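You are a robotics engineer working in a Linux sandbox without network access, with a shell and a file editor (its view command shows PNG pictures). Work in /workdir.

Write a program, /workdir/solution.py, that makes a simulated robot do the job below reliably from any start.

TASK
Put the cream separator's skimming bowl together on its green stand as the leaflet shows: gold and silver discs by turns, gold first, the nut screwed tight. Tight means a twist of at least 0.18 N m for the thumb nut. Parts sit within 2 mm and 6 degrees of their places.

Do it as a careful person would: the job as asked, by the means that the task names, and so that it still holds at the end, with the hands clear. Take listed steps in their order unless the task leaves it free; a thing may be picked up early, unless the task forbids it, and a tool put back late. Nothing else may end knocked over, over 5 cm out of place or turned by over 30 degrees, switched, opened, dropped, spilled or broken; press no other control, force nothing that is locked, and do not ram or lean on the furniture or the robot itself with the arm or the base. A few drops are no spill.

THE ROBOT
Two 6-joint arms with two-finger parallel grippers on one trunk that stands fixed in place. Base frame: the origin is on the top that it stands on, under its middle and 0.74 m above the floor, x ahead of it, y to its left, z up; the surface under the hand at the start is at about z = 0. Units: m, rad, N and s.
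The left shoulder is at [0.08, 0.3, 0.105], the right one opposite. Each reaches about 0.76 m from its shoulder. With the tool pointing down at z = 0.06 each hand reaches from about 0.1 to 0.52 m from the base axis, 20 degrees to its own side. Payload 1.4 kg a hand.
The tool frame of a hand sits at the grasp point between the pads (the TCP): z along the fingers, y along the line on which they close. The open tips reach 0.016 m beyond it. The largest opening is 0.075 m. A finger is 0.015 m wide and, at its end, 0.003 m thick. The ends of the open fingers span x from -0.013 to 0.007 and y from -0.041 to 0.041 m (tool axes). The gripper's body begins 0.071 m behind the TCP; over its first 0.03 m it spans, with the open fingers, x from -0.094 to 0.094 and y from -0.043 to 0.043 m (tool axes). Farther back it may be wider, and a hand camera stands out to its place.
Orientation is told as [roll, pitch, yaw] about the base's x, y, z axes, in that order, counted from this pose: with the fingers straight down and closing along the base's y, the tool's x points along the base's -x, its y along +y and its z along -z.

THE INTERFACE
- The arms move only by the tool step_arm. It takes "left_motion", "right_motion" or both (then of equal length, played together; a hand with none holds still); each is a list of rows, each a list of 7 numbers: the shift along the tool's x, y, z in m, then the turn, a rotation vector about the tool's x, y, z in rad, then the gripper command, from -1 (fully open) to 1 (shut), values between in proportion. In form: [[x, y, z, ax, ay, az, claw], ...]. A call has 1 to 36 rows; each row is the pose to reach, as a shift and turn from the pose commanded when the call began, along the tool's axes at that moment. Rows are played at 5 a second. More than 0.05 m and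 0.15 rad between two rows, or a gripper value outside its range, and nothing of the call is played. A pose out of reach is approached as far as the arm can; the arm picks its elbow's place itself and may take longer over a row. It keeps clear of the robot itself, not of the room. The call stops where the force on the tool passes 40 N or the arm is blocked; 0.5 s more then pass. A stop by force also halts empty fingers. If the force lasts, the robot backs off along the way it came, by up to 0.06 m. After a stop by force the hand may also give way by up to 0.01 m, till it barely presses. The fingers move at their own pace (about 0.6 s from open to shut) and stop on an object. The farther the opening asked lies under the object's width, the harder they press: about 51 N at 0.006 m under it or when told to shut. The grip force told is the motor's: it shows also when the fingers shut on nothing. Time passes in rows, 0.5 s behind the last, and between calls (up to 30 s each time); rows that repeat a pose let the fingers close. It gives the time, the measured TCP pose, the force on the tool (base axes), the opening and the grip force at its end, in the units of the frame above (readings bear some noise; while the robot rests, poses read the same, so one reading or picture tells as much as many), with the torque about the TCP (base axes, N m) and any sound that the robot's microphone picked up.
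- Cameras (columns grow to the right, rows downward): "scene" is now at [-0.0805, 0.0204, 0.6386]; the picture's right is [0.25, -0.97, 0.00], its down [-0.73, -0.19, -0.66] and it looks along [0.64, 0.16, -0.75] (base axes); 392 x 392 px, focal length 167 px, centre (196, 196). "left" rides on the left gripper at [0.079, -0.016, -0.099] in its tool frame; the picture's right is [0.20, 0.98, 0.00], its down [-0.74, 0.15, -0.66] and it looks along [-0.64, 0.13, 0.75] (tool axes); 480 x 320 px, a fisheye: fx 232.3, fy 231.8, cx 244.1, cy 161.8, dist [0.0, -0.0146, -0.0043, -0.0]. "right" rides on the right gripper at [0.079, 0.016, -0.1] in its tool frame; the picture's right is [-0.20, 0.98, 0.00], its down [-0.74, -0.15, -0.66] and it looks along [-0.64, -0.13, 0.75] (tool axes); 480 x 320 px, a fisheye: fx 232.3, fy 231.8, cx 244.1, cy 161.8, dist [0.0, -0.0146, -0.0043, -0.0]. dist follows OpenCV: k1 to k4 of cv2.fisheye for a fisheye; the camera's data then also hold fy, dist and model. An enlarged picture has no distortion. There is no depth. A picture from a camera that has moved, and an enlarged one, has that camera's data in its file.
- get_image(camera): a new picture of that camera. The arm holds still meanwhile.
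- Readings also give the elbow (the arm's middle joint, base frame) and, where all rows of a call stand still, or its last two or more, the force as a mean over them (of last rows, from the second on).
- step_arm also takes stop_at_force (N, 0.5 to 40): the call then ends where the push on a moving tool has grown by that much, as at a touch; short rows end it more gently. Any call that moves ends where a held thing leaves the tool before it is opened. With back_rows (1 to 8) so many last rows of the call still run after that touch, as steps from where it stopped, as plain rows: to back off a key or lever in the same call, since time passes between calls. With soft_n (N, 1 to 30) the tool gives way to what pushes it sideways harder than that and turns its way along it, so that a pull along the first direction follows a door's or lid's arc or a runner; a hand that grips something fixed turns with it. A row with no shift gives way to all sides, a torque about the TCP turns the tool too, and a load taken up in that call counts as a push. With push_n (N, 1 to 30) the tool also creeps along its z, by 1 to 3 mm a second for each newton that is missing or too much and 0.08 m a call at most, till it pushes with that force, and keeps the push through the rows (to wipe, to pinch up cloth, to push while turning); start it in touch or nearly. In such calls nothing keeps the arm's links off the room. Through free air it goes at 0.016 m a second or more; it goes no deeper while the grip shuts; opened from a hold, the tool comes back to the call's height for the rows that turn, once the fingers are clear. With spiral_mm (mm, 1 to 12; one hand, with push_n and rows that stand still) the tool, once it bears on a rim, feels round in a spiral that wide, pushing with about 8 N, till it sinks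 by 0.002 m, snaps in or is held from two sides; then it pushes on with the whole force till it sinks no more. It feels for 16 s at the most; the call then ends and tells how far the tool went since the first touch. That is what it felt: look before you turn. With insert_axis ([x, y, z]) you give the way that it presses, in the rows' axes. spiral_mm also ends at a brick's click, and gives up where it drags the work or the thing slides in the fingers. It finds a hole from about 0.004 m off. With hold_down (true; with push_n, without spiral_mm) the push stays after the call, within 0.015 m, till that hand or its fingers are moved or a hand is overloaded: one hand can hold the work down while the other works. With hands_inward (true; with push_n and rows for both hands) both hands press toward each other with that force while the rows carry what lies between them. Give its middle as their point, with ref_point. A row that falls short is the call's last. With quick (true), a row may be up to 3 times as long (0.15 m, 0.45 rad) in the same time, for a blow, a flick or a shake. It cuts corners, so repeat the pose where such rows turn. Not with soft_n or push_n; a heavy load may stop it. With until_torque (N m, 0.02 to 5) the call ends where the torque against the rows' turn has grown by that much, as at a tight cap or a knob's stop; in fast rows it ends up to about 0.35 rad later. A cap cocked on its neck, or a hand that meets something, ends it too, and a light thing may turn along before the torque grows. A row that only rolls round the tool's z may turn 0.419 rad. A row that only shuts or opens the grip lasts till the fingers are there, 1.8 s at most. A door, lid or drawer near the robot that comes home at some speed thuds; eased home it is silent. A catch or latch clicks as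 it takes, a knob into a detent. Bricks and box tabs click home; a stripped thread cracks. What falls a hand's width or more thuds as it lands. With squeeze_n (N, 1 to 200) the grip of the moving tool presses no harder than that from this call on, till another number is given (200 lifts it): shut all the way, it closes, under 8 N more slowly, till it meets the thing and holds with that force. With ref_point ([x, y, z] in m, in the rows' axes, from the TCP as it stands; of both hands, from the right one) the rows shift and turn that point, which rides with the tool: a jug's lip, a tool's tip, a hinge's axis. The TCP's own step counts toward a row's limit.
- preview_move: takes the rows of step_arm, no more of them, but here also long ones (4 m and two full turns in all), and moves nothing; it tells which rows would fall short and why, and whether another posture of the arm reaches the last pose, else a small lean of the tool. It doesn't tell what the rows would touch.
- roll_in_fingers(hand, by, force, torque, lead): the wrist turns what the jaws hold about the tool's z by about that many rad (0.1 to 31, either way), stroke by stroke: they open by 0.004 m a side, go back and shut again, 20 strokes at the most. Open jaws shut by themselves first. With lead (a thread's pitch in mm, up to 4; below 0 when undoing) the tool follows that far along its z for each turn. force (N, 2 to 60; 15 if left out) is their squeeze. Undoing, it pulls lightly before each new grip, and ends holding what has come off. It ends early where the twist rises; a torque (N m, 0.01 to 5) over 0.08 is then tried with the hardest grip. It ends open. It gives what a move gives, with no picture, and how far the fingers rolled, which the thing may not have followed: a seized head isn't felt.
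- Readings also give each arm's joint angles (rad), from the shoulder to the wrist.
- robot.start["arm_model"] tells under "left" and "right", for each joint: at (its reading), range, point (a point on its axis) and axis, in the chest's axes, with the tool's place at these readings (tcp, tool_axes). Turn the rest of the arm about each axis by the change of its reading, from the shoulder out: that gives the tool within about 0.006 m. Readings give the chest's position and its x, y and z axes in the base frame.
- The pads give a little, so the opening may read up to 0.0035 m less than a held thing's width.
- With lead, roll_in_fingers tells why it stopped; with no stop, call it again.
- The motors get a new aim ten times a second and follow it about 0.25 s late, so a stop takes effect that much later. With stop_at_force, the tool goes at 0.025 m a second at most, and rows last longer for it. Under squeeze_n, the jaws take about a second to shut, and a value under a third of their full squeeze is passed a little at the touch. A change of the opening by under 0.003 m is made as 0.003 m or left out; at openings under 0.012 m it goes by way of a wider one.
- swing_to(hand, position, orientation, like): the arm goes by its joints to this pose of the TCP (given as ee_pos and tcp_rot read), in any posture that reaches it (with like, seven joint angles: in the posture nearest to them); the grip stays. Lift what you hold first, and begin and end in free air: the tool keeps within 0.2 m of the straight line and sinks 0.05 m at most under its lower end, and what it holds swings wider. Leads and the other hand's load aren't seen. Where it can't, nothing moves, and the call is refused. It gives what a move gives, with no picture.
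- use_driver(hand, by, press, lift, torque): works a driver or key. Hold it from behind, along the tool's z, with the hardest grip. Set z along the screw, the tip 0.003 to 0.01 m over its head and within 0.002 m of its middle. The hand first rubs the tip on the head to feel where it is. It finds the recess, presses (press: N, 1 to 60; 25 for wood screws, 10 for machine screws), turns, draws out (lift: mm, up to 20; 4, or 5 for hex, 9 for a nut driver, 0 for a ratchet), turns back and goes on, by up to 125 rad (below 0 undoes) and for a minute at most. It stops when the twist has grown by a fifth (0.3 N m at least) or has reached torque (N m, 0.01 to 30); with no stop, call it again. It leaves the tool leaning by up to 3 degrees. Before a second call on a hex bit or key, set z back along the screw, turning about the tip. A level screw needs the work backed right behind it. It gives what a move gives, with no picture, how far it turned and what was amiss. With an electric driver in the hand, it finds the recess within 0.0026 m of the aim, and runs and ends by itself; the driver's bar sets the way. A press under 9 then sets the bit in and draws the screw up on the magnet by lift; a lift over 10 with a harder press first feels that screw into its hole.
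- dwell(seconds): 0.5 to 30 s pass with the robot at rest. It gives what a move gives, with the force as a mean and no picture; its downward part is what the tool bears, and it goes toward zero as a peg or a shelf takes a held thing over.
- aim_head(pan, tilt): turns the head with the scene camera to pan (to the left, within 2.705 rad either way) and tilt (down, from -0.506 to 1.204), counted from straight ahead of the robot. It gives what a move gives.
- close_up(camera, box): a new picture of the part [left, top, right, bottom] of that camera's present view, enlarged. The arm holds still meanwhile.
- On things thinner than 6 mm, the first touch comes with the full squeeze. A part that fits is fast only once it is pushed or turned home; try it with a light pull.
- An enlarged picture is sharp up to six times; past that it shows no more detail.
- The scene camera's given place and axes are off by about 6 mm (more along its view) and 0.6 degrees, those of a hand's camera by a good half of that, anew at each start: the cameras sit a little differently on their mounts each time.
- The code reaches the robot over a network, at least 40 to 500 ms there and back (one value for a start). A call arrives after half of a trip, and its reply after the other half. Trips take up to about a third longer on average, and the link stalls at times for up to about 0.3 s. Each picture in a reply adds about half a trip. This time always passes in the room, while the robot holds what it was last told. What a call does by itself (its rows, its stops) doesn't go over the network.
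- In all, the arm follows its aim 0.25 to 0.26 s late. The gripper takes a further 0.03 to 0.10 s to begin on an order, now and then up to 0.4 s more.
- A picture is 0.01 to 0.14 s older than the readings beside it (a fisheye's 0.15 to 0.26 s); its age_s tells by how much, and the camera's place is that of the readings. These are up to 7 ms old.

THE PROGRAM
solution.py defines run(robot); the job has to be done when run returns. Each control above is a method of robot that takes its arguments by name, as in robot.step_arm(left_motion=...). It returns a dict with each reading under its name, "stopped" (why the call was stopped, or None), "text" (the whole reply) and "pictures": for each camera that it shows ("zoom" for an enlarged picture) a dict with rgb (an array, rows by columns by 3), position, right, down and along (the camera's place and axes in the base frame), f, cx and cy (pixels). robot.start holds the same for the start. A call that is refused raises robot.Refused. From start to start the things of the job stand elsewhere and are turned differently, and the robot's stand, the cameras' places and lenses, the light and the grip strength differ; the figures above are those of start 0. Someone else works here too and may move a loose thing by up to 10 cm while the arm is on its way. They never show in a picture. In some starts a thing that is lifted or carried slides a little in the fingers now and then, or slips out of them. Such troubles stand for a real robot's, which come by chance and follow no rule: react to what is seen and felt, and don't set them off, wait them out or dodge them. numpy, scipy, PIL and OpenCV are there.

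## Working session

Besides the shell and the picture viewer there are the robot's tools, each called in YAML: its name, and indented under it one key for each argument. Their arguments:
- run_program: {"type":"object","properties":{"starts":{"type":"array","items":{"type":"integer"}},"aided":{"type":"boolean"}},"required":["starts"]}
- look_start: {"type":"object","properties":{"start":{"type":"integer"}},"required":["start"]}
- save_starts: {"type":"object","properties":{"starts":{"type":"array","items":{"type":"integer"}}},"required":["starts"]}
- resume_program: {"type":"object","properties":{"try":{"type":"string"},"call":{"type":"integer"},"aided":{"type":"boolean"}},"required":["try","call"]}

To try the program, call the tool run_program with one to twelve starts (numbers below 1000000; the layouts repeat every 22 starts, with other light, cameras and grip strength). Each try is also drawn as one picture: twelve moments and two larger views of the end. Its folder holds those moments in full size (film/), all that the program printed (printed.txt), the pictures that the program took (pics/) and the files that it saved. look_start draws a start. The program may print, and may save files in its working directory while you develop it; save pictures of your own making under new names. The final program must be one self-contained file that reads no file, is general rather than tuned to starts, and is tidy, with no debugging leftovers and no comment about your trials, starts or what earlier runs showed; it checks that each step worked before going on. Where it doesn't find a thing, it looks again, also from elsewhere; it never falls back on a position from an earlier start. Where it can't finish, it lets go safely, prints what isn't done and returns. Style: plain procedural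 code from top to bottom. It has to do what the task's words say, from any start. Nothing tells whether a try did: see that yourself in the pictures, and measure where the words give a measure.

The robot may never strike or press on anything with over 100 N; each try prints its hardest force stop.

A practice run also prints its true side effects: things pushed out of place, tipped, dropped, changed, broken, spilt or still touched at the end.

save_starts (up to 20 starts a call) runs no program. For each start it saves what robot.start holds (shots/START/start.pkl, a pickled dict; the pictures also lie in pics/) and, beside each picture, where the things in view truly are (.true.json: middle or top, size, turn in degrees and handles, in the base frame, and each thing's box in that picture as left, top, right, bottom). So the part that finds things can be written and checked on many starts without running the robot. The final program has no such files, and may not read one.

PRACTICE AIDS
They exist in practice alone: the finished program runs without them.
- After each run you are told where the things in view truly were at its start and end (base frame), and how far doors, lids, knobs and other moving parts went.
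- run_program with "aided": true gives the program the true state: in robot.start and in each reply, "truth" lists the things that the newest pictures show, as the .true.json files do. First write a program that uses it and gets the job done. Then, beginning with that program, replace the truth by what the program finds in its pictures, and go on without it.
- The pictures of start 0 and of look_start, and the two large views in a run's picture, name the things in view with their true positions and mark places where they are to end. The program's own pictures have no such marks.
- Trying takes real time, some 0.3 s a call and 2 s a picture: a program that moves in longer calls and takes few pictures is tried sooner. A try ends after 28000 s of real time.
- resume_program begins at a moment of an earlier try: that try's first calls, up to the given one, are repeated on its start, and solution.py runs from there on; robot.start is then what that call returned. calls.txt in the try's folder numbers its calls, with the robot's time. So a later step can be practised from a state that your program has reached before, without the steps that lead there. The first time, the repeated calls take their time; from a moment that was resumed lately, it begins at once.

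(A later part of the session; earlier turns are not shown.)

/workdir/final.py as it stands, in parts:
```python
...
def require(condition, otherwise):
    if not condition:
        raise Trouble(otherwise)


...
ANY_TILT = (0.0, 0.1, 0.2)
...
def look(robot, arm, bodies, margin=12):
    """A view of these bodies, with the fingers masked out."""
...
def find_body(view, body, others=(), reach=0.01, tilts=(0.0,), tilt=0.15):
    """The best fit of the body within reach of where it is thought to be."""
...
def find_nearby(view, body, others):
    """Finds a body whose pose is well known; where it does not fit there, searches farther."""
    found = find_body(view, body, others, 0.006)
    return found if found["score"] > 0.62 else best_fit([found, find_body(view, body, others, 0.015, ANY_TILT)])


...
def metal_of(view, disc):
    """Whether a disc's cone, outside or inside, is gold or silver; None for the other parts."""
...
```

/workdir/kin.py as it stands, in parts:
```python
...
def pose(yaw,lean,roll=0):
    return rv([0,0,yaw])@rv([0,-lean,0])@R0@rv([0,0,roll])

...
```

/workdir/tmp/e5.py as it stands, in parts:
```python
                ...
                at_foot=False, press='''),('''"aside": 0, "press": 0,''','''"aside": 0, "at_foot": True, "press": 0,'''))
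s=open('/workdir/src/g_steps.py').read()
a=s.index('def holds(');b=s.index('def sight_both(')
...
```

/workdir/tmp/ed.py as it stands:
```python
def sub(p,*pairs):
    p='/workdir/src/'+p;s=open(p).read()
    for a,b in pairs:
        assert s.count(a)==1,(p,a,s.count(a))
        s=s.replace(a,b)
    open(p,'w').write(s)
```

```bash
cd /workdir && cat final.py | sed -n 800,1180p
```

```text
def candidates(view, scene, kind, tilts, count):
    """The places on the table that look most like a part of this kind at one of these tilts, each with its best fit."""
    guesses, kept = [], []
    for tilt in np.radians(tilts):
        for axis in leaning(UP, tilt, 4 + int(12 * np.sin(tilt))):
            level = 0.01 - surface_points(make_body(kind, [0, 0, 0], axis))[:, 2].min()
            for x, y in itertools.product(np.arange(0.14, 0.6, 0.08), np.arange(-0.44, 0.45, 0.08)):
                body = make_body(kind, [x, y, level], axis)
                if in_picture(view, body) > 0.3:
                    guesses += [on_level(view, guess, level) for guess in likely_shifts(view, body, (), 0.042, 3)]
    for guess in sorted(guesses, key=lambda guess: -guess["rough"]):
        new = len(kept) < count and all(apart(guess, other) > 0.02 or guess["axis"] @ other["axis"] < 0.8 for other in kept)
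        if new and room_at(scene, guess["foot"]) > 0 and in_picture(view, guess) > 0.7:
            kept.append(guess)
    return [dict(find_body(view, guess, (), 0.008, (0, 0.2)), level=guess["foot"][2]) for guess in kept]


def metal_of(view, disc):
    """Whether a disc's cone, outside or inside, is gold or silver; None for the other parts."""
    if disc["kind"] != "disc":
        return None
    points = surface_points(dict(disc, shape=[(r, wall - r, 1) for r in (18.3, 21.3, 24.3) for wall in (26.4, 29.6)]), 36)
    pixels = project(view, points[~hidden_by(disc, points, view["eye"])])[None].astype(np.float32)
    red, _, blue = cv2.remap(view["rgb"], pixels, None, cv2.INTER_LINEAR, borderMode=cv2.BORDER_REPLICATE)[0].T + 1.0
    return "gold" if np.median(blue / red) < 0.55 else "silver"


def failures_with(scene, part):
    """The hand and the yaw of each try that has failed on such a part lying there."""
    return [(hand, yaw) for thing, hand, yaw in scene["failures"]
            if thing["kind"] == part["kind"] and apart(thing, part) < 0.015 and thing["axis"] @ part["axis"] > 0.8]


def fits_in_view(view, scene, kind, tilts, count):
    """The parts of this kind that may show. A fit counts less where an earlier view had it too, and where tries have
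    failed; it ranks lower where it has fallen over, and much lower where it would have to lean on something."""
    fits = []
    for fit in candidates(view, scene, kind, tilts, count):
        part = resting(scene, on_level(view, fit, fit["level"]))
        part = resting(scene, on_level(view, fit, part["foot"][2]))
        stale = fit_body(view["earlier"], fit, (), 2.5, 0.001, 0.01)["score"] if "earlier" in view else 0.0
        failures = len(failures_with(scene, part))
        score = fit["score"] - max(0.0, stale - 0.3) - 0.04 * failures
        leans = all(abs(np.degrees(tilt_of(part)) - tilt) > 20 for tilt in FALLEN_TILTS[kind])
        doubt = is_fallen(part) * (0.04 + 0.11 * leans) * (1 + failures)
        fits.append(dict(part, metal=metal_of(view, fit), score=score, rank=score - doubt))
    return fits


def add_parts(view, scene, fits):
    """Takes the best fits for the parts that are still missing, none in the place of another thing or behind it."""
    for part in sorted(fits, key=lambda fit: -fit["rank"]):
        sort, middle = (part["kind"], part["metal"]), middle_of(part)
        missing = [step[:2] for step in STEPS[len(scene["placed"]):]].count(sort) > len(alike(scene["parts"], *sort))
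        others = scene["parts"] + [assembly(scene["stand"], scene["placed"])]
        pegs = [] if part["foot"][2] == ON_PEG or is_fallen(part) else scene["pegs"]
        alone = all(np.linalg.norm((middle - middle_of(other))[:2]) > 0.65 * (radius_of(part) + radius_of(other)) for other in others + pegs)
        shows = room_at(scene, middle) > 0 and not any(hidden_by(other, middle[None], view["eye"])[0] for other in others)
        if part["score"] > LEAST_SCORE[part["kind"]] and missing and alone and shows:
            scene["parts"].append(part)


def survey(robot, arms, scene):
    """Learns from the head's camera what lies where. The part whose turn it is may have fallen: it is also sought at
    every tilt, wherever the picture has changed since the first survey."""
    for arm in arms:
        park(robot, arm)
    for aside in (0.0, 0.05, -0.05):
        view = head_view(robot, TABLE_MIDDLE + [aside, aside, 0])
        furnishings = find_furnishings(view, scene["placed"])
        if furnishings:
            break
    scene.update(furnishings or {}, parts=[])
    require("stand" in scene, "the boards and the stand are not to be seen")
    kinds = [kind for kind, _, _ in STEPS[len(scene["placed"]):]]
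    fits = [fit for kind in sorted(set(kinds))
            for fit in fits_in_view(view, scene, kind, STANDING_TILTS, len(kinds) // 2 + kinds.count(kind) + 6)]
    if scene.setdefault("first view", view) is not view:
        tilts = range(0, max(FALLEN_TILTS[kinds[0]], default=70) + 16, 20)
        fits += fits_in_view(dict(view, earlier=scene["first view"], maps={}), scene, kinds[0], tilts, 24)
    add_parts(view, scene, fits)
    for arm in arms:
        if arm["stand"] is None or apart(arm["stand"], scene["stand"]) > 0.025:
            arm["stand"] = dict(scene["stand"], sighted=False)


def search_from_above(robot, arms, scene, kind, metal):
    """Looks over the table with the hands' cameras until such a part is clearly seen."""
    for arm in arms:
        for x, y in ((0.22, 0.12), (0.34, 0.1), (0.4, 0.3), (0.26, 0.33)):
            if not alike(scene["parts"], kind, metal):
                place = np.array([x, y * SIDE[arm["hand"]], 0.2])
                travel(robot, arm, raised(arm, make_pose(place, tool_axes(outward_yaw(arm, place) / 2, 0.0))))
                view = look(robot, arm, [make_body("hood", tool_pose(arm)[:3, 3] * [1, 1, 0] + [0.06, 0, 0])], 80)
                fits = fits_in_view(view, scene, kind, STANDING_TILTS + FALLEN_TILTS[kind], 12)
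                add_parts(view, scene, [fit for fit in fits if fit["rank"] > LEAST_SCORE[kind] + 0.07])
        park(robot, arm)


def alike(parts, kind, metal):
    return [part for part in parts if (part["kind"], part["metal"]) == (kind, metal)]


# ---------------------------------------------------------------- planning grips

# How each kind of part is gripped: its width there, the opening to come down with, the top of the gripped band, the
# heights that the fingertips may take (the best first), how far its middle lies aside of the fingers, the tool's leans
# in degrees, and the squeeze. The ring is pinched by its wall, leaning far so that the inner finger passes the spindle.
LEANS = (10, 15, 20, 25, 30, 35, 40, 45, 50)
GRIPS = {
    "ring": {"width": 0.0047, "opening": 0.02, "band": 0.005, "tips": (0.0005,), "aside": (-0.02965, 0.02965),
             "leans": (40, 45), "squeeze": 15},
    "distributor": {"width": 0.021, "opening": 0.042, "band": 0.05, "tips": (0.018, 0.03), "aside": (0,),
                    "leans": LEANS, "squeeze": 25},
    "disc": {"width": 0.054, "opening": 0.065, "band": 0.0015, "tips": (-0.0075, -0.005, -0.003, -0.0015, 0.0), "aside": (0,),
             "leans": LEANS, "squeeze": 20},
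    "divider": {"width": 0.027, "opening": 0.045, "band": 0.028, "tips": (0.016,), "aside": (0,),
                "leans": LEANS, "squeeze": 20},
    "hood": {"width": 0.063, "opening": 0.075, "band": 0.036, "tips": (0.014, 0.022), "aside": (0,),
             "leans": LEANS, "squeeze": 30},
    "nut": {"width": 0.0294, "opening": 0.045, "band": 0.012, "tips": (0.003,), "aside": (0,),
            "leans": LEANS, "squeeze": 20},
}
OVER_SPINDLE = SPINDLE_TOP + 0.009

# A grip of less merit than this would bring the hand up against something.
LEAST_MERIT = -7

# A fallen part is gripped across its foot, with this point of the tool, and passed to the other hand at this place.
PAD = np.array([-0.001, 0, 0.008])
MEETING = np.array([0.3, 0, 0.23])


def hand_points(opening, width):
    """Points on the fingers, open and closed, on the gripper's body and on its camera, in the tool's frame."""
    fingers = finger_points(opening)
    points = [fingers.reshape(-1, 3), (fingers[:, :, :2] + fingers[:, :, 2:]).reshape(-1, 3) / 2,
              finger_points(width)[:, :2].reshape(-1, 3)]
    points.append([(x, y, z) for x in (-0.09, -0.04, 0.012) for y in (-0.045, 0, 0.045) for z in (-0.071, -0.13)])
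    points.append([(x, y, z) for x in (0.06, 0.08, 0.098) for y in (-0.033, -0.011, 0.011, 0.033) for z in (-0.085, -0.12)])
    return np.vstack(points)


def solid(points):
    """The planes that bound these points."""
    return np.unique(ConvexHull(points).equations.round(5), axis=0)


def block_points(block):
    """The corners of a block that stands on the table."""
    corners = np.array([(x, y, z) for x in (-0.5, 0.5) for y in (-0.5, 0.5) for z in (-1, 1)]) * block["size"]
    return corners @ turn_about(2, block["yaw"]).T + [*block["middle"], 0]


def ground_solid(block):
    """A surface that the fingertips may touch but not enter: touching it counts as being well clear."""
    planes = solid(block_points(block))
    top = planes[:, 2] > 0.5
    planes[top] = 3 * planes[top] + [0, 0, 0, 0.004]
    return planes[planes[:, 2] > -0.5]


def clearance(scene, body, poses, part, grip):
    """How far the hand stays in each pose from everything round the body, bar the part that it takes or holds."""
    hand = hand_points(grip["opening"], grip["width"])
    points = np.array([carried(pose, hand) for pose in poses])
    near = [thing for thing in scene["parts"] + scene["pegs"] if thing is not part and apart(thing, body) < 0.19]
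    near += [scene["stand"]] * bool(apart(scene["stand"], body) > 0.03)
    solids = [np.array([[0, 0, 3, 0.004]])] + [ground_solid(block) for block in scene["blocks"]]
    solids += [solid(corners) for corners in scene["walls"] + [surface_points(thing) for thing in near]]
    gaps = [(points @ planes[:, :3].T + planes[:, 3]).max(axis=-1) for planes in solids]
    gaps.append(np.maximum(room_at(scene, points) - 0.005, points[..., 2] - WALL_HEIGHT))
    return np.min(gaps, axis=0).min(axis=-1)


def heading(yaw):
    return np.array([np.cos(yaw), np.sin(yaw), 0])


def top_grip(kind, toward, lean, tips, aside):
    """A grip from the part's top side. A grip holds the tool's pose in a frame on the part's axis, and where that
    frame's x points toward."""
    depth, axes = GRIPS[kind]["band"] - tips, tool_axes(0, lean)
    ahead = min(0.004, depth * (1 / np.tan(lean) - np.tan(lean)) / 2)
    return dict(GRIPS[kind], tool=make_pose([-ahead, -aside, tips] - axes @ CORNER, axes), toward=toward, aside=aside,
                at_foot=False, press=0.003 * (kind == "disc" and tips > -0.004))


def foot_grip(part, axes):
    """A grip across the part's foot, with the tool as nearly along these axes as that allows."""
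    toward, width = np.cross(axes[:, 1], part["axis"]), 2 * radius_of(part)
    along = axes[:, 2] @ frame_about(part["axis"], toward)
    axes, band = tool_axes(0, np.arctan2(along[0], -along[2])), 0.007 if part["kind"] in ("hood", "nut") else 0.001
    return {"tool": make_pose(UP * band - axes @ PAD, axes), "toward": toward, "aside": 0, "at_foot": True, "press": 0,
            "width": width, "opening": min(WIDEST, width + 0.013), "squeeze": 40}


def grip_pose(part, grip):
    return make_pose(part["foot"], frame_about(part["axis"], grip["toward"])) @ grip["tool"]


def in_hand(pose, body, part, grip):
    """The body as a hand holds it that has this pose, with the part of the scene that it is and the grip on it."""
    return dict(moved(np.linalg.inv(pose), body), source=part, grip=grip)


def placing_pose(held, stand, yaw, height):
    """The tool's pose that has the held part in line with the spindle, with its foot at this height."""
    forward = -np.cross([0, 1, 0], held["axis"])
    axes = frame_about(stand["axis"], heading(yaw)) @ frame_about(held["axis"], -forward).T
    return make_pose(stand["foot"] + stand["axis"] * height - axes @ held["foot"], axes)


def plan_placing(arm, scene, held, lowest):
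    """The best yaw to put a held part on with, and how good it is; below zero where there is none."""
    stand = scene["stand"]
    outward = outward_yaw(arm, stand["foot"])
    yaws = outward + np.radians(np.arange(-45, 46, 15))
    room = np.array([min(joint_room(arm, placing_pose(held, stand, yaw, height)) for height in (OVER_SPINDLE + 0.007, lowest))
                     for yaw in yaws])
    clear = clearance(scene, stand, [placing_pose(held, stand, yaw, lowest) for yaw in yaws], held["source"], held["grip"])
    merit = np.minimum(np.minimum((room - 0.03) / 0.1, (clear - 0.003) / 0.008), 1)
    merit += np.clip(room, 0, 0.5) - 0.05 * np.abs(yaws - outward)
    return yaws[merit.argmax()], merit.max()


def turning_range(arm, stand, held):
    """The lowest and the highest yaw that the hand can turn the held nut to."""
    outward = outward_yaw(arm, stand["foot"])
    yaws = [yaw for yaw in outward + np.radians(np.arange(-80, 81, 5))
            if all(joint_room(arm, placing_pose(held, stand, yaw, height)) > 0.1 for height in (0.106, 0.12))]
    return min(yaws, default=outward), max(yaws, default=outward)


def grip_merit(arm, scene, part, grip, lowest):
    """How well a grip from the top side serves to put the part on; below zero where it does not."""
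    held = in_hand(grip_pose(part, grip), part, part, grip)
    merit = plan_placing(arm, scene, held, lowest)[1]
    if merit < 0 or part["kind"] != "nut":
        return merit
    return merit + np.ptp(turning_range(arm, scene["stand"], held))


def top_grips(arm, scene, part, yaws, lowest):
    """The grips from the part's top side, each with its yaw and its merit."""
    kind, rules, choices = part["kind"], GRIPS[part["kind"]], []
    heights = rules["tips"] if apart(part, scene["stand"]) > 0.03 or is_fallen(part) else rules["tips"][-1:]
    for lean, aside in itertools.product(np.radians(rules["leans"]), rules["aside"]):
        merit = grip_merit(arm, scene, part, top_grip(kind, heading(0), lean, heights[0], aside), lowest)
        for yaw, (rank, tips) in itertools.product(yaws, enumerate(heights if merit >= 0 else ())):
            choices.append((top_grip(kind, heading(yaw), lean, tips, aside), yaw, merit + (lean if aside else -lean) - 0.2 * rank))
    return choices


def foot_grips(part, yaws):
    """The grips for a fallen part, each with its yaw and its merit; the best leave its top side free."""
    tools = [(yaw, lean, tool_axes(yaw, lean)) for yaw in yaws for lean in np.radians(range(-10, 41, 10))]
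    return [(foot_grip(part, axes), yaw, 2 * axes[:, 2] @ part["axis"] - abs(axes[:, 1] @ part["axis"]) - abs(lean - 0.35) - 1)
            for yaw, lean, axes in tools if abs(axes[:, 1] @ part["axis"]) < 0.3]


def plan_grip(arm, scene, part, lowest):
    """This hand's best grip on the part, and how good it is."""
    outward, grips, merits = outward_yaw(arm, part["foot"]), [], []
    yaws = outward + np.radians(np.arange(-100, 101, 10))
    failed = [yaw for hand, yaw in failures_with(scene, part) if hand == arm["hand"]]
    choices = top_grips(arm, scene, part, yaws, lowest) if tilt_of(part) < 1.3 else []
    choices += foot_grips(part, yaws) if tilt_of(part) > 0.7 and part["kind"] != "ring" else []
    for grip, yaw, merit in choices:
        pose = grip_pose(part, grip)
        askew = 3 * max(0.0, abs(pose[2, 1]) - 0.25)
        room = min(joint_room(arm, pose), joint_room(arm, shifted(pose, 0.06 * UP)))
        tried = sum(0.2 + 0.4 * (abs(yaw - old) < 0.4) for old in failed)
        if room > 0.04:
            grips.append(dict(grip, yaw=yaw))
            merits.append(merit + min(room / 0.15, 1) - 0.15 * abs(yaw - outward) - askew - tried)
    if not grips:
        return None, -np.inf
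    clear = clearance(scene, part, [grip_pose(part, grip) for grip in grips], part, grips[-1])
    merits = merits + np.minimum(clear - 0.004, 0) / 0.002
    return grips[merits.argmax()], merits.max()


def plan_meeting(giver, taker, scene, lowest):
    """The pose in which one hand offers its fallen part, and the grip for the other, a quarter turn from the first."""
    held, plans = giver["held"], []
    kind, upright = held["kind"], dict(held["source"], axis=UP)
    tips = GRIPS[kind]["tips"][0]
    lean = max(np.radians([20, 25, 30, 35, 40]),
               key=lambda lean: grip_merit(taker, scene, upright, top_grip(kind, heading(0), lean, tips, 0), lowest) - lean)
    to_tool = np.linalg.inv(make_pose(held["foot"], frame_about(held["axis"], [0, 1, 0])))
    for angles in itertools.product(np.arange(50, 131, 20) * SIDE[taker["hand"]], range(20, 101, 20), range(0, 360, 15)):
        frame = make_pose(MEETING, Rotation.from_euler("ZYZ", angles, degrees=True).as_matrix())
        offer = frame @ to_tool
        room = min(joint_room(giver, shifted(offer, -offer[:3, 2] * back)) for back in (0, 0.05))
        for side in (-1, 1) if room > 0 else ():
            grip = top_grip(kind, side * frame[:3, 0], lean, tips, 0)
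            pose = grip_pose(make_body(kind, MEETING, frame[:3, 2]), grip)
            plans.append((min(room, *(joint_room(taker, shifted(pose, frame[:3, 2] * back)) for back in (0, 0.1))), offer, grip))
    require(plans, f"the {kind} cannot be passed to the other hand")
    return max(plans, key=lambda plan: plan[0])[1:]


# ---------------------------------------------------------------- taking a part and putting it on

# How each kind of part goes on: the heights at which it is lined up, each with the miss allowed there, the height of
# its hole, the height by which that is threaded, and how far over its seat it is let go.
FITS = {
    "ring": {"stops": ((OVER_SPINDLE, 0.006), (0.053, 0.001)), "hole": 0.0, "threaded": None, "drop": 0.006},
    "distributor": {"stops": ((OVER_SPINDLE, 0.0015),), "hole": 0.013, "threaded": 0.098, "drop": 0.005},
    "disc": {"stops": ((OVER_SPINDLE, 0.005), (0.094, 0.0018)), "hole": 0.014, "threaded": None, "drop": 0.01},
    "divider": {"stops": ((OVER_SPINDLE, 0.005), (0.096, 0.0015)), "hole": 0.014, "threaded": None, "drop": 0.003},
    "hood": {"stops": ((OVER_SPINDLE, 0.004), (0.085, 0.0012)), "hole": 0.06, "threaded": None, "drop": -0.002},
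    "nut": {"stops": ((OVER_SPINDLE - 0.002, 0.0012),), "hole": 0.0, "threaded": None, "drop": 0.0},
}


def assembly(stand, placed):
    """The stand with what shows of the parts that are on it, as one body."""
    kinds, gap = [kind for kind, _ in placed], [(np.nan, np.nan, 0)]
    shown = placed[kinds.index("hood"):] if "hood" in kinds else placed[1:-1][:1] + placed[-1:]
    shape = list(PROFILES["stand"])
    for kind, height in shown:
        shape += gap + [(r, z + height * 1e3, weight) for r, z, weight in PROFILES[kind]]
    discs = [height * 1e3 for kind, height in placed if kind in ("disc", "divider")]
    if len(discs) > 1 and "hood" not in kinds:
        shape += gap + [(0, discs[0], 0), (26.9, discs[0], 0), (26.9, discs[-1], 0), (0, discs[-1], 0)]
    return dict(stand, shape=shape)


def holds(arm):
    """Whether the fingers are closed on something as wide as the part that they should hold."""
    width = arm["held"]["grip"]["width"]
    return max(0.0015, width - 0.0045) < arm["width"] < width + 0.002 and arm["force"] > 5


def check_hold(arm):
    require(holds(arm), f"the {arm['held']['kind']} is not between the fingers")


def shut(robot, arm, squeeze):
    set_fingers(robot, arm, 0.0, squeeze_n=squeeze)
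    if not holds(arm):
        set_fingers(robot, arm, 0.0)
    check_hold(arm)


def grasp(robot, arm, part, found, grip):
    """Shuts the fingers on the part where it was found, which centres it between them."""
    arm["held"] = in_hand(tool_pose(arm), found, part, grip)
    arm["held"]["foot"][1] = grip["aside"]
    shut(robot, arm, grip["squeeze"])


def sight_part(robot, arm, scene, part, guess, reach):
    """Finds the part with the hand's camera, and gives its pose."""
    view = look(robot, arm, [guess], 12 + reach * 1500)
    found = find_body(view, guess, (), reach, ANY_TILT) if reach > 0.01 else find_nearby(view, guess, ())
    others = [dict(other, foot=other["foot"] + found["foot"] - part["foot"]) for other in scene["parts"] + scene["pegs"]
              if other is not part and 0.02 < apart(other, part) < 0.1]
    found = best_fit([found, fit_body(view, found, others, 2.5)])
    require(found["score"] > 0.55 and metal_of(view, found) == part["metal"], f"the {part['kind']} is not where it was")
    return learn_offsets(arm, found, (*part["foot"][:2], part["foot"][2] if tilt_of(part) == 0 else None))


def take(robot, arm, scene, part, grip):
    """Comes down on the part and grips it."""
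    top = SPINDLE_TOP if apart(part, scene["stand"]) < 0.03 else surface_points(part)[:, 2].max() + 0.018
    hover = max(0.045, top - carried(grip_pose(part, grip), CORNER)[2])
    arm["opening"] = grip["opening"]
    found, over = part, TRAVEL_HEIGHT
    # An arm whose readings have not been corrected yet looks from higher up first.
    for height in [hover + 0.045] * (not arm["sightings"]) + [hover]:
        travel(robot, arm, raised(arm, shifted(grip_pose(found, grip), UP * height), 0.0), over)
        found, over = sight_part(robot, arm, scene, part, found, 0.03 if arm["sightings"] else 0.04), 0.0
    require(np.linalg.norm(found["axis"] - part["axis"]) < 0.3, f"the {part['kind']} does not lie as it did")
    above, near = (shifted(grip_pose(found, grip), UP * height) for height in (hover, 0.012))
    settle_at(robot, arm, near, [raised(arm, pose, 0.0) for pose in [above] + upright_line(above, near, 0.02)[:-1]])
    for looks_left in (3, 2, 1, 0):
```

```bash
cd /workdir && cat final.py | sed -n 1180,1550p
```

```text
    for looks_left in (3, 2, 1, 0):
        found = sight_part(robot, arm, scene, part, found, 0.006)
        goal = grip_pose(found, grip)
        miss = (goal - tool_pose(arm))[:2, 3]
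        if np.linalg.norm(miss) < 0.002 or not looks_left:
            break
        settle_at(robot, arm, shifted(goal, UP * 0.012))
    move(robot, arm, upright_line(tool_pose(arm), shifted(goal, -UP * grip["press"]), 0.006))
    grasp(robot, arm, part, found, grip)


def withdraw(robot, arm):
    """Opens the fingers in free air, draws them straight back and takes the arm aside."""
    arm["held"], here = None, tool_pose(arm)
    with suppress(Trouble):
        set_fingers(robot, arm, min(WIDEST, arm["width"] + 0.015))
    move(robot, arm, [shifted(here, -0.05 * here[:3, 2])], 0.03)
    park(robot, arm)


def hand_over(robot, giver, taker, scene, lowest):
    """Holds a fallen part up with its top toward the other hand, which takes hold of it."""
    rise(robot, giver, 0.04)
    pose, grip = plan_meeting(giver, taker, scene, lowest)
    travel(robot, giver, pose, 0.2)
    check_hold(giver)
    part = found = moved(tool_pose(giver), giver["held"])
    taker["opening"], taker["lag"] = grip["opening"], USUAL_LAG
    try:
        for back, reach in ((0.1, 0.04), (0.06, 0.015), (0.012, 0.006)):
            settle_at(robot, taker, shifted(grip_pose(found, grip), found["axis"] * back))
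            found = sight_part(robot, taker, scene, part, found, reach)
        move(robot, taker, [grip_pose(found, grip)], 0.006)
        grasp(robot, taker, part["source"], found, grip)
    except Trouble:
        again(withdraw, robot, taker)
        raise


def sight_both(robot, arm, scene):
    """Finds the held part and the stand in one picture, and gives both."""
    kind, reach = arm["held"]["kind"], 0.008 if arm["stand"]["sighted"] else 0.03
    check_hold(arm)
    guess = assembly(arm["stand"], scene["placed"])
    view = look(robot, arm, [moved(tool_pose(arm), arm["held"]), guess], 6 + reach * 700)
    part = find_nearby(view, moved(tool_pose(arm), arm["held"]), [guess])
    stand = find_body(view, guess, [part], reach, tilt=0.05)
    if stand["score"] < 0.55:
        stand = best_fit([stand, find_body(view, guess, [part], 0.03, tilt=0.05)])
    require(part["score"] > 0.42, f"the {kind} is not to be seen in the fingers")
    arm["held"], arm["stand"]["sighted"] = moved(np.linalg.inv(tool_pose(arm)), part), False
    require(stand["score"] > 0.42, "the stand is not where it was")
    stand = learn_offsets(arm, stand, (*scene["stand"]["foot"][:2], 0.0))
    return moved(tool_pose(arm), arm["held"]), stand


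def line_up(robot, arm, scene, yaw, height, tolerance):
    """Brings the held part in line with the spindle at this height."""
    hole = FITS[arm["held"]["kind"]]["hole"]
    for looks in range(8):
        part, stand = sight_both(robot, arm, scene)
        meeting = min(height + hole, SPINDLE_TOP)
        arm["stand"] = dict(stand, foot=stand["foot"] + (stand["axis"] - UP) * meeting, axis=UP, sighted=True)
        miss = part["foot"] + (part["axis"] - UP) * hole - arm["stand"]["foot"]
        slack = 1 + 0.2 * max(0, looks - 2)
        if np.linalg.norm(miss[:2]) < tolerance * slack and tilt_of(part) < 0.035 * slack:
            return
        goal = placing_pose(arm["held"], arm["stand"], yaw, height)
        require(joint_room(arm, shifted(goal, 0.007 * UP)) > 0, f"the {part['kind']} has turned in the fingers")
        settle_at(robot, arm, goal)
    raise Trouble(f"the {part['kind']} does not come in line with the spindle")


def bring(robot, arm, scene, lowest):
    """Lifts the held part, carries it to the spindle and lines it up; gives the yaw that it goes on with."""
    rise(robot, arm, 0.04)
    check_hold(arm)
    yaw, _ = plan_placing(arm, scene, arm["held"], lowest)
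    for height, tolerance in FITS[arm["held"]["kind"]]["stops"]:
        goal = placing_pose(arm["held"], arm["stand"], yaw, height)
        if height > SPINDLE_TOP:
            goal = raised(arm, goal, goal[2, 3] + (0.002 if arm["stand"]["sighted"] else 0.012))
            travel(robot, arm, goal, goal[2, 3])
        else:
            settle_at(robot, arm, goal, upright_line(tool_pose(arm), goal, 0.012)[:-1])
        line_up(robot, arm, scene, yaw, height, tolerance)
    return yaw


def lower(robot, arm, yaw, height, stride):
    """Takes the held part straight down to this height; where it bears on an edge, feels round for the way in."""
    goal = placing_pose(arm["held"], arm["stand"], yaw, height)
    move(robot, arm, upright_line(tool_pose(arm), goal, stride))
    for radius in (0.003, 0.006):
        if tool_pose(arm)[2, 3] > goal[2, 3] + 0.005:
            circle = [shifted(goal, radius * np.array([np.cos(a), np.sin(a), 0])) for a in np.linspace(0, 2 * np.pi, 9)]
            move(robot, arm, circle + [goal])
    require(tool_pose(arm)[2, 3] < goal[2, 3] + 0.012, f"the {arm['held']['kind']} does not go down")


def let_go(robot, arm):
    set_fingers(robot, arm, min(WIDEST, arm["held"]["grip"]["width"] + 0.01))
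    arm["held"] = None
    rise(robot, arm, 0.04)


def put_on(robot, arm, scene, seat):
    """Takes the held part down the spindle, to its seat or a little over it."""
    rules = FITS[arm["held"]["kind"]]
    yaw = bring(robot, arm, scene, seat + rules["drop"])
    if rules["threaded"]:
        lower(robot, arm, yaw, rules["threaded"], 0.005)
    lower(robot, arm, yaw, seat + rules["drop"], 0.007)


def find_caught(view, kind, stand):
    """A part that has caught on the spindle's tip, where it hides some of the stand's edges; None if there is none."""
    tip = stand["foot"] + stand["axis"] * (SPINDLE_TOP - 0.005)
    guesses = [guess for tilt in np.arange(0, 1.3, 0.25) for axis in leaning(UP, tilt, 12)
               for guess in likely_shifts(view, make_body(kind, tip - axis * FITS[kind]["hole"], axis), [stand], 0.012, 1)]
    guesses.sort(key=lambda guess: -guess["rough"])
    part = best_fit([find_body(view, guess, [stand], 0.008, (0, 0.15)) for guess in guesses[:6]] + [{"score": 0.0}])
    if part["score"] < LEAST_SCORE[kind]:
        return None
    behind, bare = (fit_body(view, stand, others, 2.5, 0.001, 0.01)["score"] for others in ([part], []))
    return part if behind > bare + 0.05 else None


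def sight_on_stand(robot, arm, scene, kind, height):
    """Finds a part at about this height on the stand; gives its pose over the stand's foot, and its metal."""
    stand = assembly(arm["stand"], scene["placed"])
    view = look(robot, arm, [stand, make_body(kind, stand["foot"] + UP * height)], 12)
    both = find_body(view, assembly(arm["stand"], scene["placed"] + [(kind, height)]), (), 0.008, tilt=0.05)
    part = make_body(kind, both["foot"] + both["axis"] * height, both["axis"])
    stand = refine_body(view, dict(stand, foot=both["foot"], axis=both["axis"]), [part], 0.002, 0.02)
    part = refine_body(view, part, [stand])
    if part["score"] < 0.55:
        guesses = [dict(part, foot=stand["foot"] + stand["axis"] * z) for z in np.arange(height, SPINDLE_TOP, 0.015)]
        part = best_fit([part] + [find_body(view, guess, [stand], 0.012, ANY_TILT) for guess in guesses])
    if part["score"] < 0.55 or (part["foot"] - stand["foot"]) @ stand["axis"] < height - 0.002:
        part = find_caught(view, kind, stand) or part
    to_stand = np.linalg.inv(make_pose(stand["foot"], frame_about(stand["axis"], [1, 0, 0])))
    found = moved(to_stand, part)
    if kind == "nut":
        # The distance of so small a part is uncertain; the spindle that it is on tells it.
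        ray = unit(found["foot"] + UP * 0.007 - carried(to_stand, view["eye"]))
        found["foot"] = found["foot"] - ray * np.clip(found["foot"][:2] @ ray[:2] / (ray[:2] @ ray[:2]), -0.005, 0.005)
    return dict(found, metal=metal_of(view, part))


def is_seated(found, metal, seat):
    return found["score"] > 0.5 and found["metal"] == metal and tilt_of(found) < 0.08 and np.linalg.norm(found["foot"] - UP * seat) < 0.0023


# ---------------------------------------------------------------- screwing the nut on

# A light grip, which slips before it does harm; the rise in torque that ends a stroke; the most that the wrist reads
# on a nut that runs freely; and the reading that the nut is tightened to: the 0.18 N m asked for, the wrist's friction
# and a good margin.
LIGHT_GRIP = 0.0265
RUNNING_TORQUE = 0.2
FREE_READING = 0.15
TIGHT_READING = 0.5


def yaw_of(arm):
    pose = tool_pose(arm)
    return np.arctan2(-pose[0, 1], pose[1, 1])


def swing(robot, arm, start, end, height, wait=0, **options):
    """After waiting some rows for the fingers, swings the hand about the spindle; tells whether the torque ended that."""
    yaws = [start] * wait + list(np.linspace(start, end, int(abs(end - start) / 0.26) + 2)[1:])
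    return move(robot, arm, [placing_pose(arm["held"], arm["stand"], yaw, height) for yaw in yaws], 0.1, quick=True, **options)


def start_nut(robot, arm, scene, seat):
    """Sets the held nut on the spindle's tip and gives it a first turn."""
    yaw = bring(robot, arm, scene, seat)
    move(robot, arm, upright_line(tool_pose(arm), placing_pose(arm["held"], arm["stand"], yaw, THREAD_TOP - 0.005), 0.005))
    require(is_seated(sight_on_stand(robot, arm, scene, "nut", THREAD_TOP), None, THREAD_TOP), "the nut does not sit on the thread")
    swing(robot, arm, yaw, turning_range(arm, arm["stand"], arm["held"])[0], THREAD_TOP - 0.004, until_torque=RUNNING_TORQUE)


def run_down(robot, arm, scene, height, seat):
    """Turns the nut down the thread stroke by stroke, looking how far it has come, and tightens it on its seat."""
    (low, high), stops = turning_range(arm, arm["stand"], arm["held"]), 0
    for stroke in range(int(16 * np.pi / max(high - low, 0.5)) + 6):
        arm["opening"] = 0.05
        swing(robot, arm, yaw_of(arm), high, height, 1, squeeze_n=200)
        arm["opening"] = LIGHT_GRIP
        stopped = swing(robot, arm, high, low, height - 0.001, 2, until_torque=RUNNING_TORQUE)
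        check_hold(arm)
        height = max(seat, height - THREAD_PITCH * (high - yaw_of(arm)) / (2 * np.pi))
        if stopped or stroke % 5 == 2 or height == seat:
            nut = sight_on_stand(robot, arm, scene, "nut", height)
            height = nut["foot"][2] if nut["score"] > 0.5 else height
        if height < seat + (0.0012 if stopped else 0.0001) and tighten(robot, arm, (low + high) / 2, seat):
            return
        stops = stops + 1 if stopped and yaw_of(arm) > high - 0.6 else 0
        require(stops < 4, "the nut jams on the thread")
    raise Trouble("the nut does not run down")


def tighten(robot, arm, middle, seat):
    """Turns the nut on in small steps with the hardest grip, till it stands the full torque; False if it runs freely."""
    for _ in range(5):
        yaw, arm["opening"] = middle + 0.35, 0.05
        swing(robot, arm, yaw_of(arm), yaw, seat, 1)
        shut(robot, arm, 200)
        torque, firm = 0.0, 0
        while firm < 2 and yaw > middle - 0.45:
            yaw -= np.clip((TIGHT_READING - torque) / 6 + 0.01, 0.01, 0.08)
            move(robot, arm, [placing_pose(arm["held"], arm["stand"], yaw, seat)])
            torque = arm["torque"]
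            firm += torque > TIGHT_READING
        if firm or torque < FREE_READING:
            return firm > 0
    raise Trouble("the nut does not come tight")


# ---------------------------------------------------------------- the job

def free_spot(arm, scene):
    """The tool's pose that stands the held part on the nearest free, level spot."""
    held, choices = arm["held"], []
    things = [thing for thing in scene["parts"] if thing is not held["source"]] + scene["pegs"] + [scene["stand"]]
    for x, y in itertools.product(np.arange(0.2, 0.5, 0.02), np.arange(-0.34, 0.35, 0.02)):
        spot = resting(scene, make_body(held["kind"], [x, y, 0]))
        free = min([abs(beyond(block, spot["foot"][:2])) for block in scene["blocks"]] + [room_at(scene, spot["foot"]) - 0.03]
                   + [apart(thing, spot) - radius_of(thing) - 0.01 for thing in things]) - radius_of(held)
        goal = placing_pose(held, spot, outward_yaw(arm, spot["foot"]), -0.001)
        room = min(joint_room(arm, goal), joint_room(arm, shifted(goal, UP * 0.05)))
        choices.append((min(free / 0.03, room / 0.2, 1) - np.linalg.norm((goal - tool_pose(arm))[:2, 3]), goal))
    return max(choices, key=lambda choice: choice[0])[1]


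def set_down(robot, arm, scene):
    """Puts the held part down; one that is held by its foot goes back to where it lay."""
    held = arm["held"]
    goal = grip_pose(held["source"], held["grip"]) if held["grip"]["at_foot"] else free_spot(arm, scene)
    travel(robot, arm, shifted(goal, UP * 0.04), OVER_SPINDLE + 0.04)
    move(robot, arm, upright_line(tool_pose(arm), goal, 0.006))
    let_go(robot, arm)


def over_stand(arm):
    """The height of the held part if it is on the spindle or over it, else None."""
    part = moved(tool_pose(arm), arm["held"])
    return part["foot"][2] if apart(part, arm["stand"]) < 0.03 else None


def free_hand(robot, arms, arm, scene):
    """Leaves the hand empty and above the work, whatever it was doing. A nut that is on its thread stays there."""
    if arm["held"] is not None and holds(arm):
        height = over_stand(arm)
        if height is None or arm["held"]["kind"] != "nut" or height > THREAD_TOP - 0.001:
            rise(robot, arm, 0.02 if height is None else max(0.0, OVER_SPINDLE + 0.005 - height))
            if not arm["stand"]["sighted"]:
                survey(robot, arms, scene)
            set_down(robot, arm, scene)
            return
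    arm["held"] = None
    if tool_pose(arm)[2, 3] < TRAVEL_HEIGHT:
        set_fingers(robot, arm, min(WIDEST, max(arm["opening"], arm["width"] + 0.012)))
        rise(robot, arm, 0.04)


def inspect(robot, arm, scene, kind, seat):
    """Looks at the stand afresh, from a little to one side."""
    yaw = outward_yaw(arm, arm["stand"]["foot"]) + 0.3 * SIDE[arm["hand"]]
    arm["opening"] = WIDEST
    travel(robot, arm, raised(arm, make_pose(arm["stand"]["foot"] + UP * OVER_SPINDLE, tool_axes(yaw, 0.3)), 0.0))
    return sight_on_stand(robot, arm, scene, kind, seat)


def find_parts(robot, arms, scene, kind, metal):
    """The parts of this sort; where none is known, looks with the head and then with the hands."""
    if not alike(scene["parts"], kind, metal):
        survey(robot, arms, scene)
    if not alike(scene["parts"], kind, metal):
        search_from_above(robot, arms, scene, kind, metal)
    require(alike(scene["parts"], kind, metal), f"no {metal + ' ' if metal else ''}{kind} is to be found")
    return alike(scene["parts"], kind, metal)


def choose(arms, scene, parts, seat):
    """The part that is best to take, with the hand and the grip for it; a hand that is at work already is preferred."""
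    kind = parts[0]["kind"]
    plans = [(*plan_grip(arm, scene, part, seat + FITS[kind]["drop"]), arm, part) for part in parts for arm in arms]
    grip, merit, arm, part = max(plans, key=lambda plan: plan[1] + 0.2 * (tool_pose(plan[2])[0, 3] > 0.3))
    return arm, part, grip if merit > LEAST_MERIT else None


def fit_part(robot, arm, scene, part, seat):
    """Puts the held part on; screws the nut tight."""
    if part["kind"] != "nut":
        put_on(robot, arm, scene, seat)
    elif apart(part, scene["stand"]) < 0.01 and not is_fallen(part):
        run_down(robot, arm, scene, part["foot"][2], seat)
    else:
        start_nut(robot, arm, scene, seat)
        run_down(robot, arm, scene, THREAD_TOP, seat)
    let_go(robot, arm)


def again(action, *arguments):
    """Does something that a mishap may cut short, beginning anew up to twice."""
    for tries_left in (2, 1, 0):
        try:
            return action(*arguments)
        except Trouble as trouble:
            require(tries_left, str(trouble))


def do_step(robot, arms, scene, kind, metal, seat):
    """Gets one part onto its seat; after a mishap, looks where it has got to and tries anew."""
    astray = []
    for arm in arms:
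        arm["base_gap"] = BASE_GAP
    for _ in range(8):
        arm, part, grip = choose(arms, scene, astray or again(find_parts, robot, arms, scene, kind, metal), seat)
        other = arms[arm is arms[0]]
        again(park, robot, other)
        try:
            require(grip, f"there is no room to grip the {kind}")
            take(robot, arm, scene, part, grip)
            if grip["at_foot"]:
                hand_over(robot, arm, other, scene, seat + FITS[kind]["drop"])
                arm, other = other, arm
                again(withdraw, robot, other)
            fit_part(robot, arm, scene, part, seat)
            found, finished = sight_on_stand(robot, arm, scene, kind, seat), True
        except Trouble as trouble:
            print(f"Trying again: {trouble}")
            near_stand = apart({"foot": tool_pose(arm)[:3, 3]}, arm["stand"]) < 0.1
            again(free_hand, robot, arms, arm, scene)
            found, finished = {"score": 0.0} if near_stand or astray else None, False
        if found and not is_seated(found, metal, seat):
            found = again(inspect, robot, arm, scene, kind, seat)
        if found and is_seated(found, metal, seat) and (finished or kind != "nut"):
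            scene["parts"] = [thing for thing in scene["parts"] if thing is not part]
            return
        scene["failures"].append((part, arm["hand"], grip["yaw"] if grip else 0.0))
        on_stand = found and found["score"] > LEAST_SCORE[kind] and found["metal"] == metal and found["foot"][2] > seat - 0.002
        astray = [dict(found, foot=found["foot"] + scene["stand"]["foot"])] if on_stand else []
        scene["parts"] = [thing for thing in scene["parts"] if astray and thing is not part]
    raise Trouble(f"the {kind} does not go on")


def run(robot):
    arms, scene = [make_arm(robot, hand) for hand in SIDE], {"placed": [], "parts": [], "failures": []}
    try:
        for arm in arms:
            again(calibrate_camera, robot, arm)
            again(park, robot, arm)
        for kind, metal, seat in STEPS:
            do_step(robot, arms, scene, kind, metal, seat)
            scene["placed"].append((kind, seat))
        print("The bowl is together and its nut is tight.")
    except (Trouble, robot.Refused) as trouble:
        print(f"Stopped: {trouble}. Not done:", ", ".join(kind for kind, _, _ in STEPS[len(scene["placed"]):]))
    for arm in arms:
        try:
            again(free_hand, robot, arms, arm, scene)
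            again(park, robot, arm)
        except Trouble as trouble:
            print(f"The {arm['hand']} hand could not be taken aside: {trouble}")
```

```bash
cd /workdir && python - <<'E'
import sys
sys.path.insert(0,'tmp')
from ed import sub
sub('src/g_steps.py',
('''    """Finds the part with the hand's camera, and gives its pose."""
    view = look(robot, arm, [guess], 12 + reach * 1500)
    found = find_body(view, guess, (), reach, ANY_TILT) if reach > 0.01 else find_nearby(view, guess, ())
''','''    """Finds the part with the hand's camera, and gives its pose; the wider the search, the better it has to fit."""
    view, wide = look(robot, arm, [guess], 12 + reach * 1500), reach > 0.01
    found = find_body(view, guess, (), reach, ANY_TILT) if wide else find_nearby(view, guess, ())
'''),
('''    require(found["score"] > 0.55 and metal_of(view, found) == part["metal"], f"the {part['kind']} is not where it was")
''','''    seen = found["score"] > (0.55 if wide else 0.48) and metal_of(view, found) == part["metal"]
    require(seen, f"the {part['kind']} is not where it was")
'''))
E
python build.py; python tmp/lint.py; cp final.py solution.py; cp final.py tmp/final_v3.py; rm -rf tmp/src_v3; cp -r src tmp/src_v3; diff tmp/final_v2.py final.py
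```

```text
unused {'run'}
lines 1547 longest 141 []
55a56,60
> # The flanks of the gripper in the tool's frame, and how far they and the camera keep from an arm's base; that gap
> # grows each time the robot finds itself in its own way.
> FLANKS = np.array([(0, -0.055, -0.05), (0, 0.055, -0.05)])
> BASE_GAP = 0.09
> 
200,203c205,210
<     """How far the joints stay from their ends, and the camera from the arms' bases; below zero out of reach."""
<     joints, camera = motor_joints(arm, pose), carried(pose, arm["mount"][:3, 3])
<     apart = np.linalg.norm([camera[0] - 0.06, abs(camera[1]) - 0.3, max(0.0, camera[2] - 0.13)])
<     return min(np.nan_to_num(np.minimum(joints - LOWEST, HIGHEST - joints), nan=-1.0).min(), 5 * (apart - 0.11))
---
>     """How far the joints stay from their ends, and the hand from the arms' bases; below zero out of reach."""
>     joints, (x, y, z) = motor_joints(arm, pose), carried(pose, np.vstack([FLANKS, arm["mount"][:3, 3]])).T
>     column = [x - 0.06, abs(y) - 0.3, np.maximum(0, z - 0.11)]
>     plate = [x - 0.06, np.maximum(0, abs(abs(y) - 0.3) - 0.06), z]
>     gap = np.linalg.norm([column, plate], axis=1).min()
>     return min(np.nan_to_num(np.minimum(joints - LOWEST, HIGHEST - joints), nan=-1.0).min(), 5 * (gap - arm["base_gap"]))
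219c226
<             "lag": USUAL_LAG, "settled": False, "stand": None, "held": None,
---
>             "lag": USUAL_LAG, "settled": False, "base_gap": BASE_GAP, "stand": None, "held": None,
239,241c246,250
<     for first in range(0, len(path), 36):
<         poses = [pose_at(hand, joints) for joints in path[first:first + 36]]
<         rows = [[*step_between(arm["aim"], pose), 1 - 2 * arm["opening"] / WIDEST] for pose in poses]
---
>     poses = [pose_at(hand, joints) for joints in path]
>     while poses:
>         # A call stays under half a turn, past which a rotation vector would flip over.
>         steps = itertools.takewhile(lambda step: np.linalg.norm(step[3:]) < 3, (step_between(arm["aim"], pose) for pose in poses[:36]))
>         rows = [[*step, 1 - 2 * arm["opening"] / WIDEST] for step in steps]
246c255,256
<         arm["aim"], arm["joints"] = poses[-1], joints_for(hand, read_pose(reply, hand))
---
>         arm["aim"], poses = poses[len(rows) - 1], poses[len(rows):]
>         arm["joints"] = joints_for(hand, read_pose(reply, hand))
250a261
>             arm["base_gap"] += 0.008 * ("would meet" in reply["text"])
260c271
<     path[1:-1] += WRIST_LEAD * (path[2:] - path[:-2]) / 2
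---
>     path[1:-1] = np.clip(path[1:-1] + WRIST_LEAD * (path[2:] - path[:-2]) / 2, LOWEST + 0.01, HIGHEST - 0.01)
287,290c298,307
<     """The pose lifted to this height, leaning outward as far as it takes to reach it."""
<     across = unit(np.cross(pose[:3, 3] - [0.06, 0.3 * SIDE[arm["hand"]], 0], UP))
<     poses = [make_pose([*pose[:2, 3], max(height, pose[2, 3])], turn(across * lean) @ pose[:3, :3]) for lean in np.arange(0, 1, 0.03)]
<     return max(poses, key=lambda high: min(joint_room(arm, high), joint_room(arm, shifted(high, 0.008 * UP)), 0.04))
---
>     """The pose lifted to this height and turned as little as it takes to reach it, by choice to lean outward."""
>     across = -turn_about(2, outward_yaw(arm, pose[:3, 3]))[:, 1]
>     ways = [across] + [0.5 * unit(np.array(way)) for way in itertools.product((-1, 0, 1), repeat=3) if any(way)]
>     choices = []
>     for angle, way in itertools.product(np.arange(0, 1.2, 0.03), ways):
>         high = make_pose([*pose[:2, 3], max(height, pose[2, 3])], turn(angle * way) @ pose[:3, :3])
>         choices.append((min(joint_room(arm, high), joint_room(arm, shifted(high, 0.008 * UP))), high))
>         if choices[-1][0] > 0.04:
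>             break
>     return max(choices, key=lambda choice: choice[0])[1]
1480a1498,1499
>     for arm in arms:
>         arm["base_gap"] = BASE_GAP
Traceback (most recent call last):
  File "<stdin>", line 4, in <module>
  File "/workdir/tmp/ed.py", line 2, in sub
    p='/workdir/src/'+p;s=open(p).read()
                          ~~~~^^^
FileNotFoundError: [Errno 2] No such file or directory: '/workdir/src/src/g_steps.py'
```

```bash
cd /workdir && python - <<'E'
import sys
sys.path.insert(0,'tmp')
from ed import sub
sub('g_steps.py',
('''    """Finds the part with the hand's camera, and gives its pose."""
    view = look(robot, arm, [guess], 12 + reach * 1500)
    found = find_body(view, guess, (), reach, ANY_TILT) if reach > 0.01 else find_nearby(view, guess, ())
''','''    """Finds the part with the hand's camera, and gives its pose; the wider the search, the better it has to fit."""
    view, wide = look(robot, arm, [guess], 12 + reach * 1500), reach > 0.01
    found = find_body(view, guess, (), reach, ANY_TILT) if wide else find_nearby(view, guess, ())
'''),
('''    require(found["score"] > 0.55 and metal_of(view, found) == part["metal"], f"the {part['kind']} is not where it was")
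''','''    seen = found["score"] > (0.55 if wide else 0.48) and metal_of(view, found) == part["metal"]
    require(seen, f"the {part['kind']} is not where it was")
'''))
E
python build.py; python tmp/lint.py; diff tmp/final_v3.py final.py; cp final.py solution.py; cp final.py tmp/final_v3.py; rm -rf tmp/src_v3; cp -r src tmp/src_v3; python -c "import solution"
```

```text
unused {'run'}
lines 1548 longest 141 []
1157,1159c1157,1159
<     """Finds the part with the hand's camera, and gives its pose."""
<     view = look(robot, arm, [guess], 12 + reach * 1500)
<     found = find_body(view, guess, (), reach, ANY_TILT) if reach > 0.01 else find_nearby(view, guess, ())
---
>     """Finds the part with the hand's camera, and gives its pose; the wider the search, the better it has to fit."""
>     view, wide = look(robot, arm, [guess], 12 + reach * 1500), reach > 0.01
>     found = find_body(view, guess, (), reach, ANY_TILT) if wide else find_nearby(view, guess, ())
1163c1163,1164
<     require(found["score"] > 0.55 and metal_of(view, found) == part["metal"], f"the {part['kind']} is not where it was")
---
>     seen = found["score"] > (0.55 if wide else 0.48) and metal_of(view, found) == part["metal"]
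>     require(seen, f"the {part['kind']} is not where it was")
```

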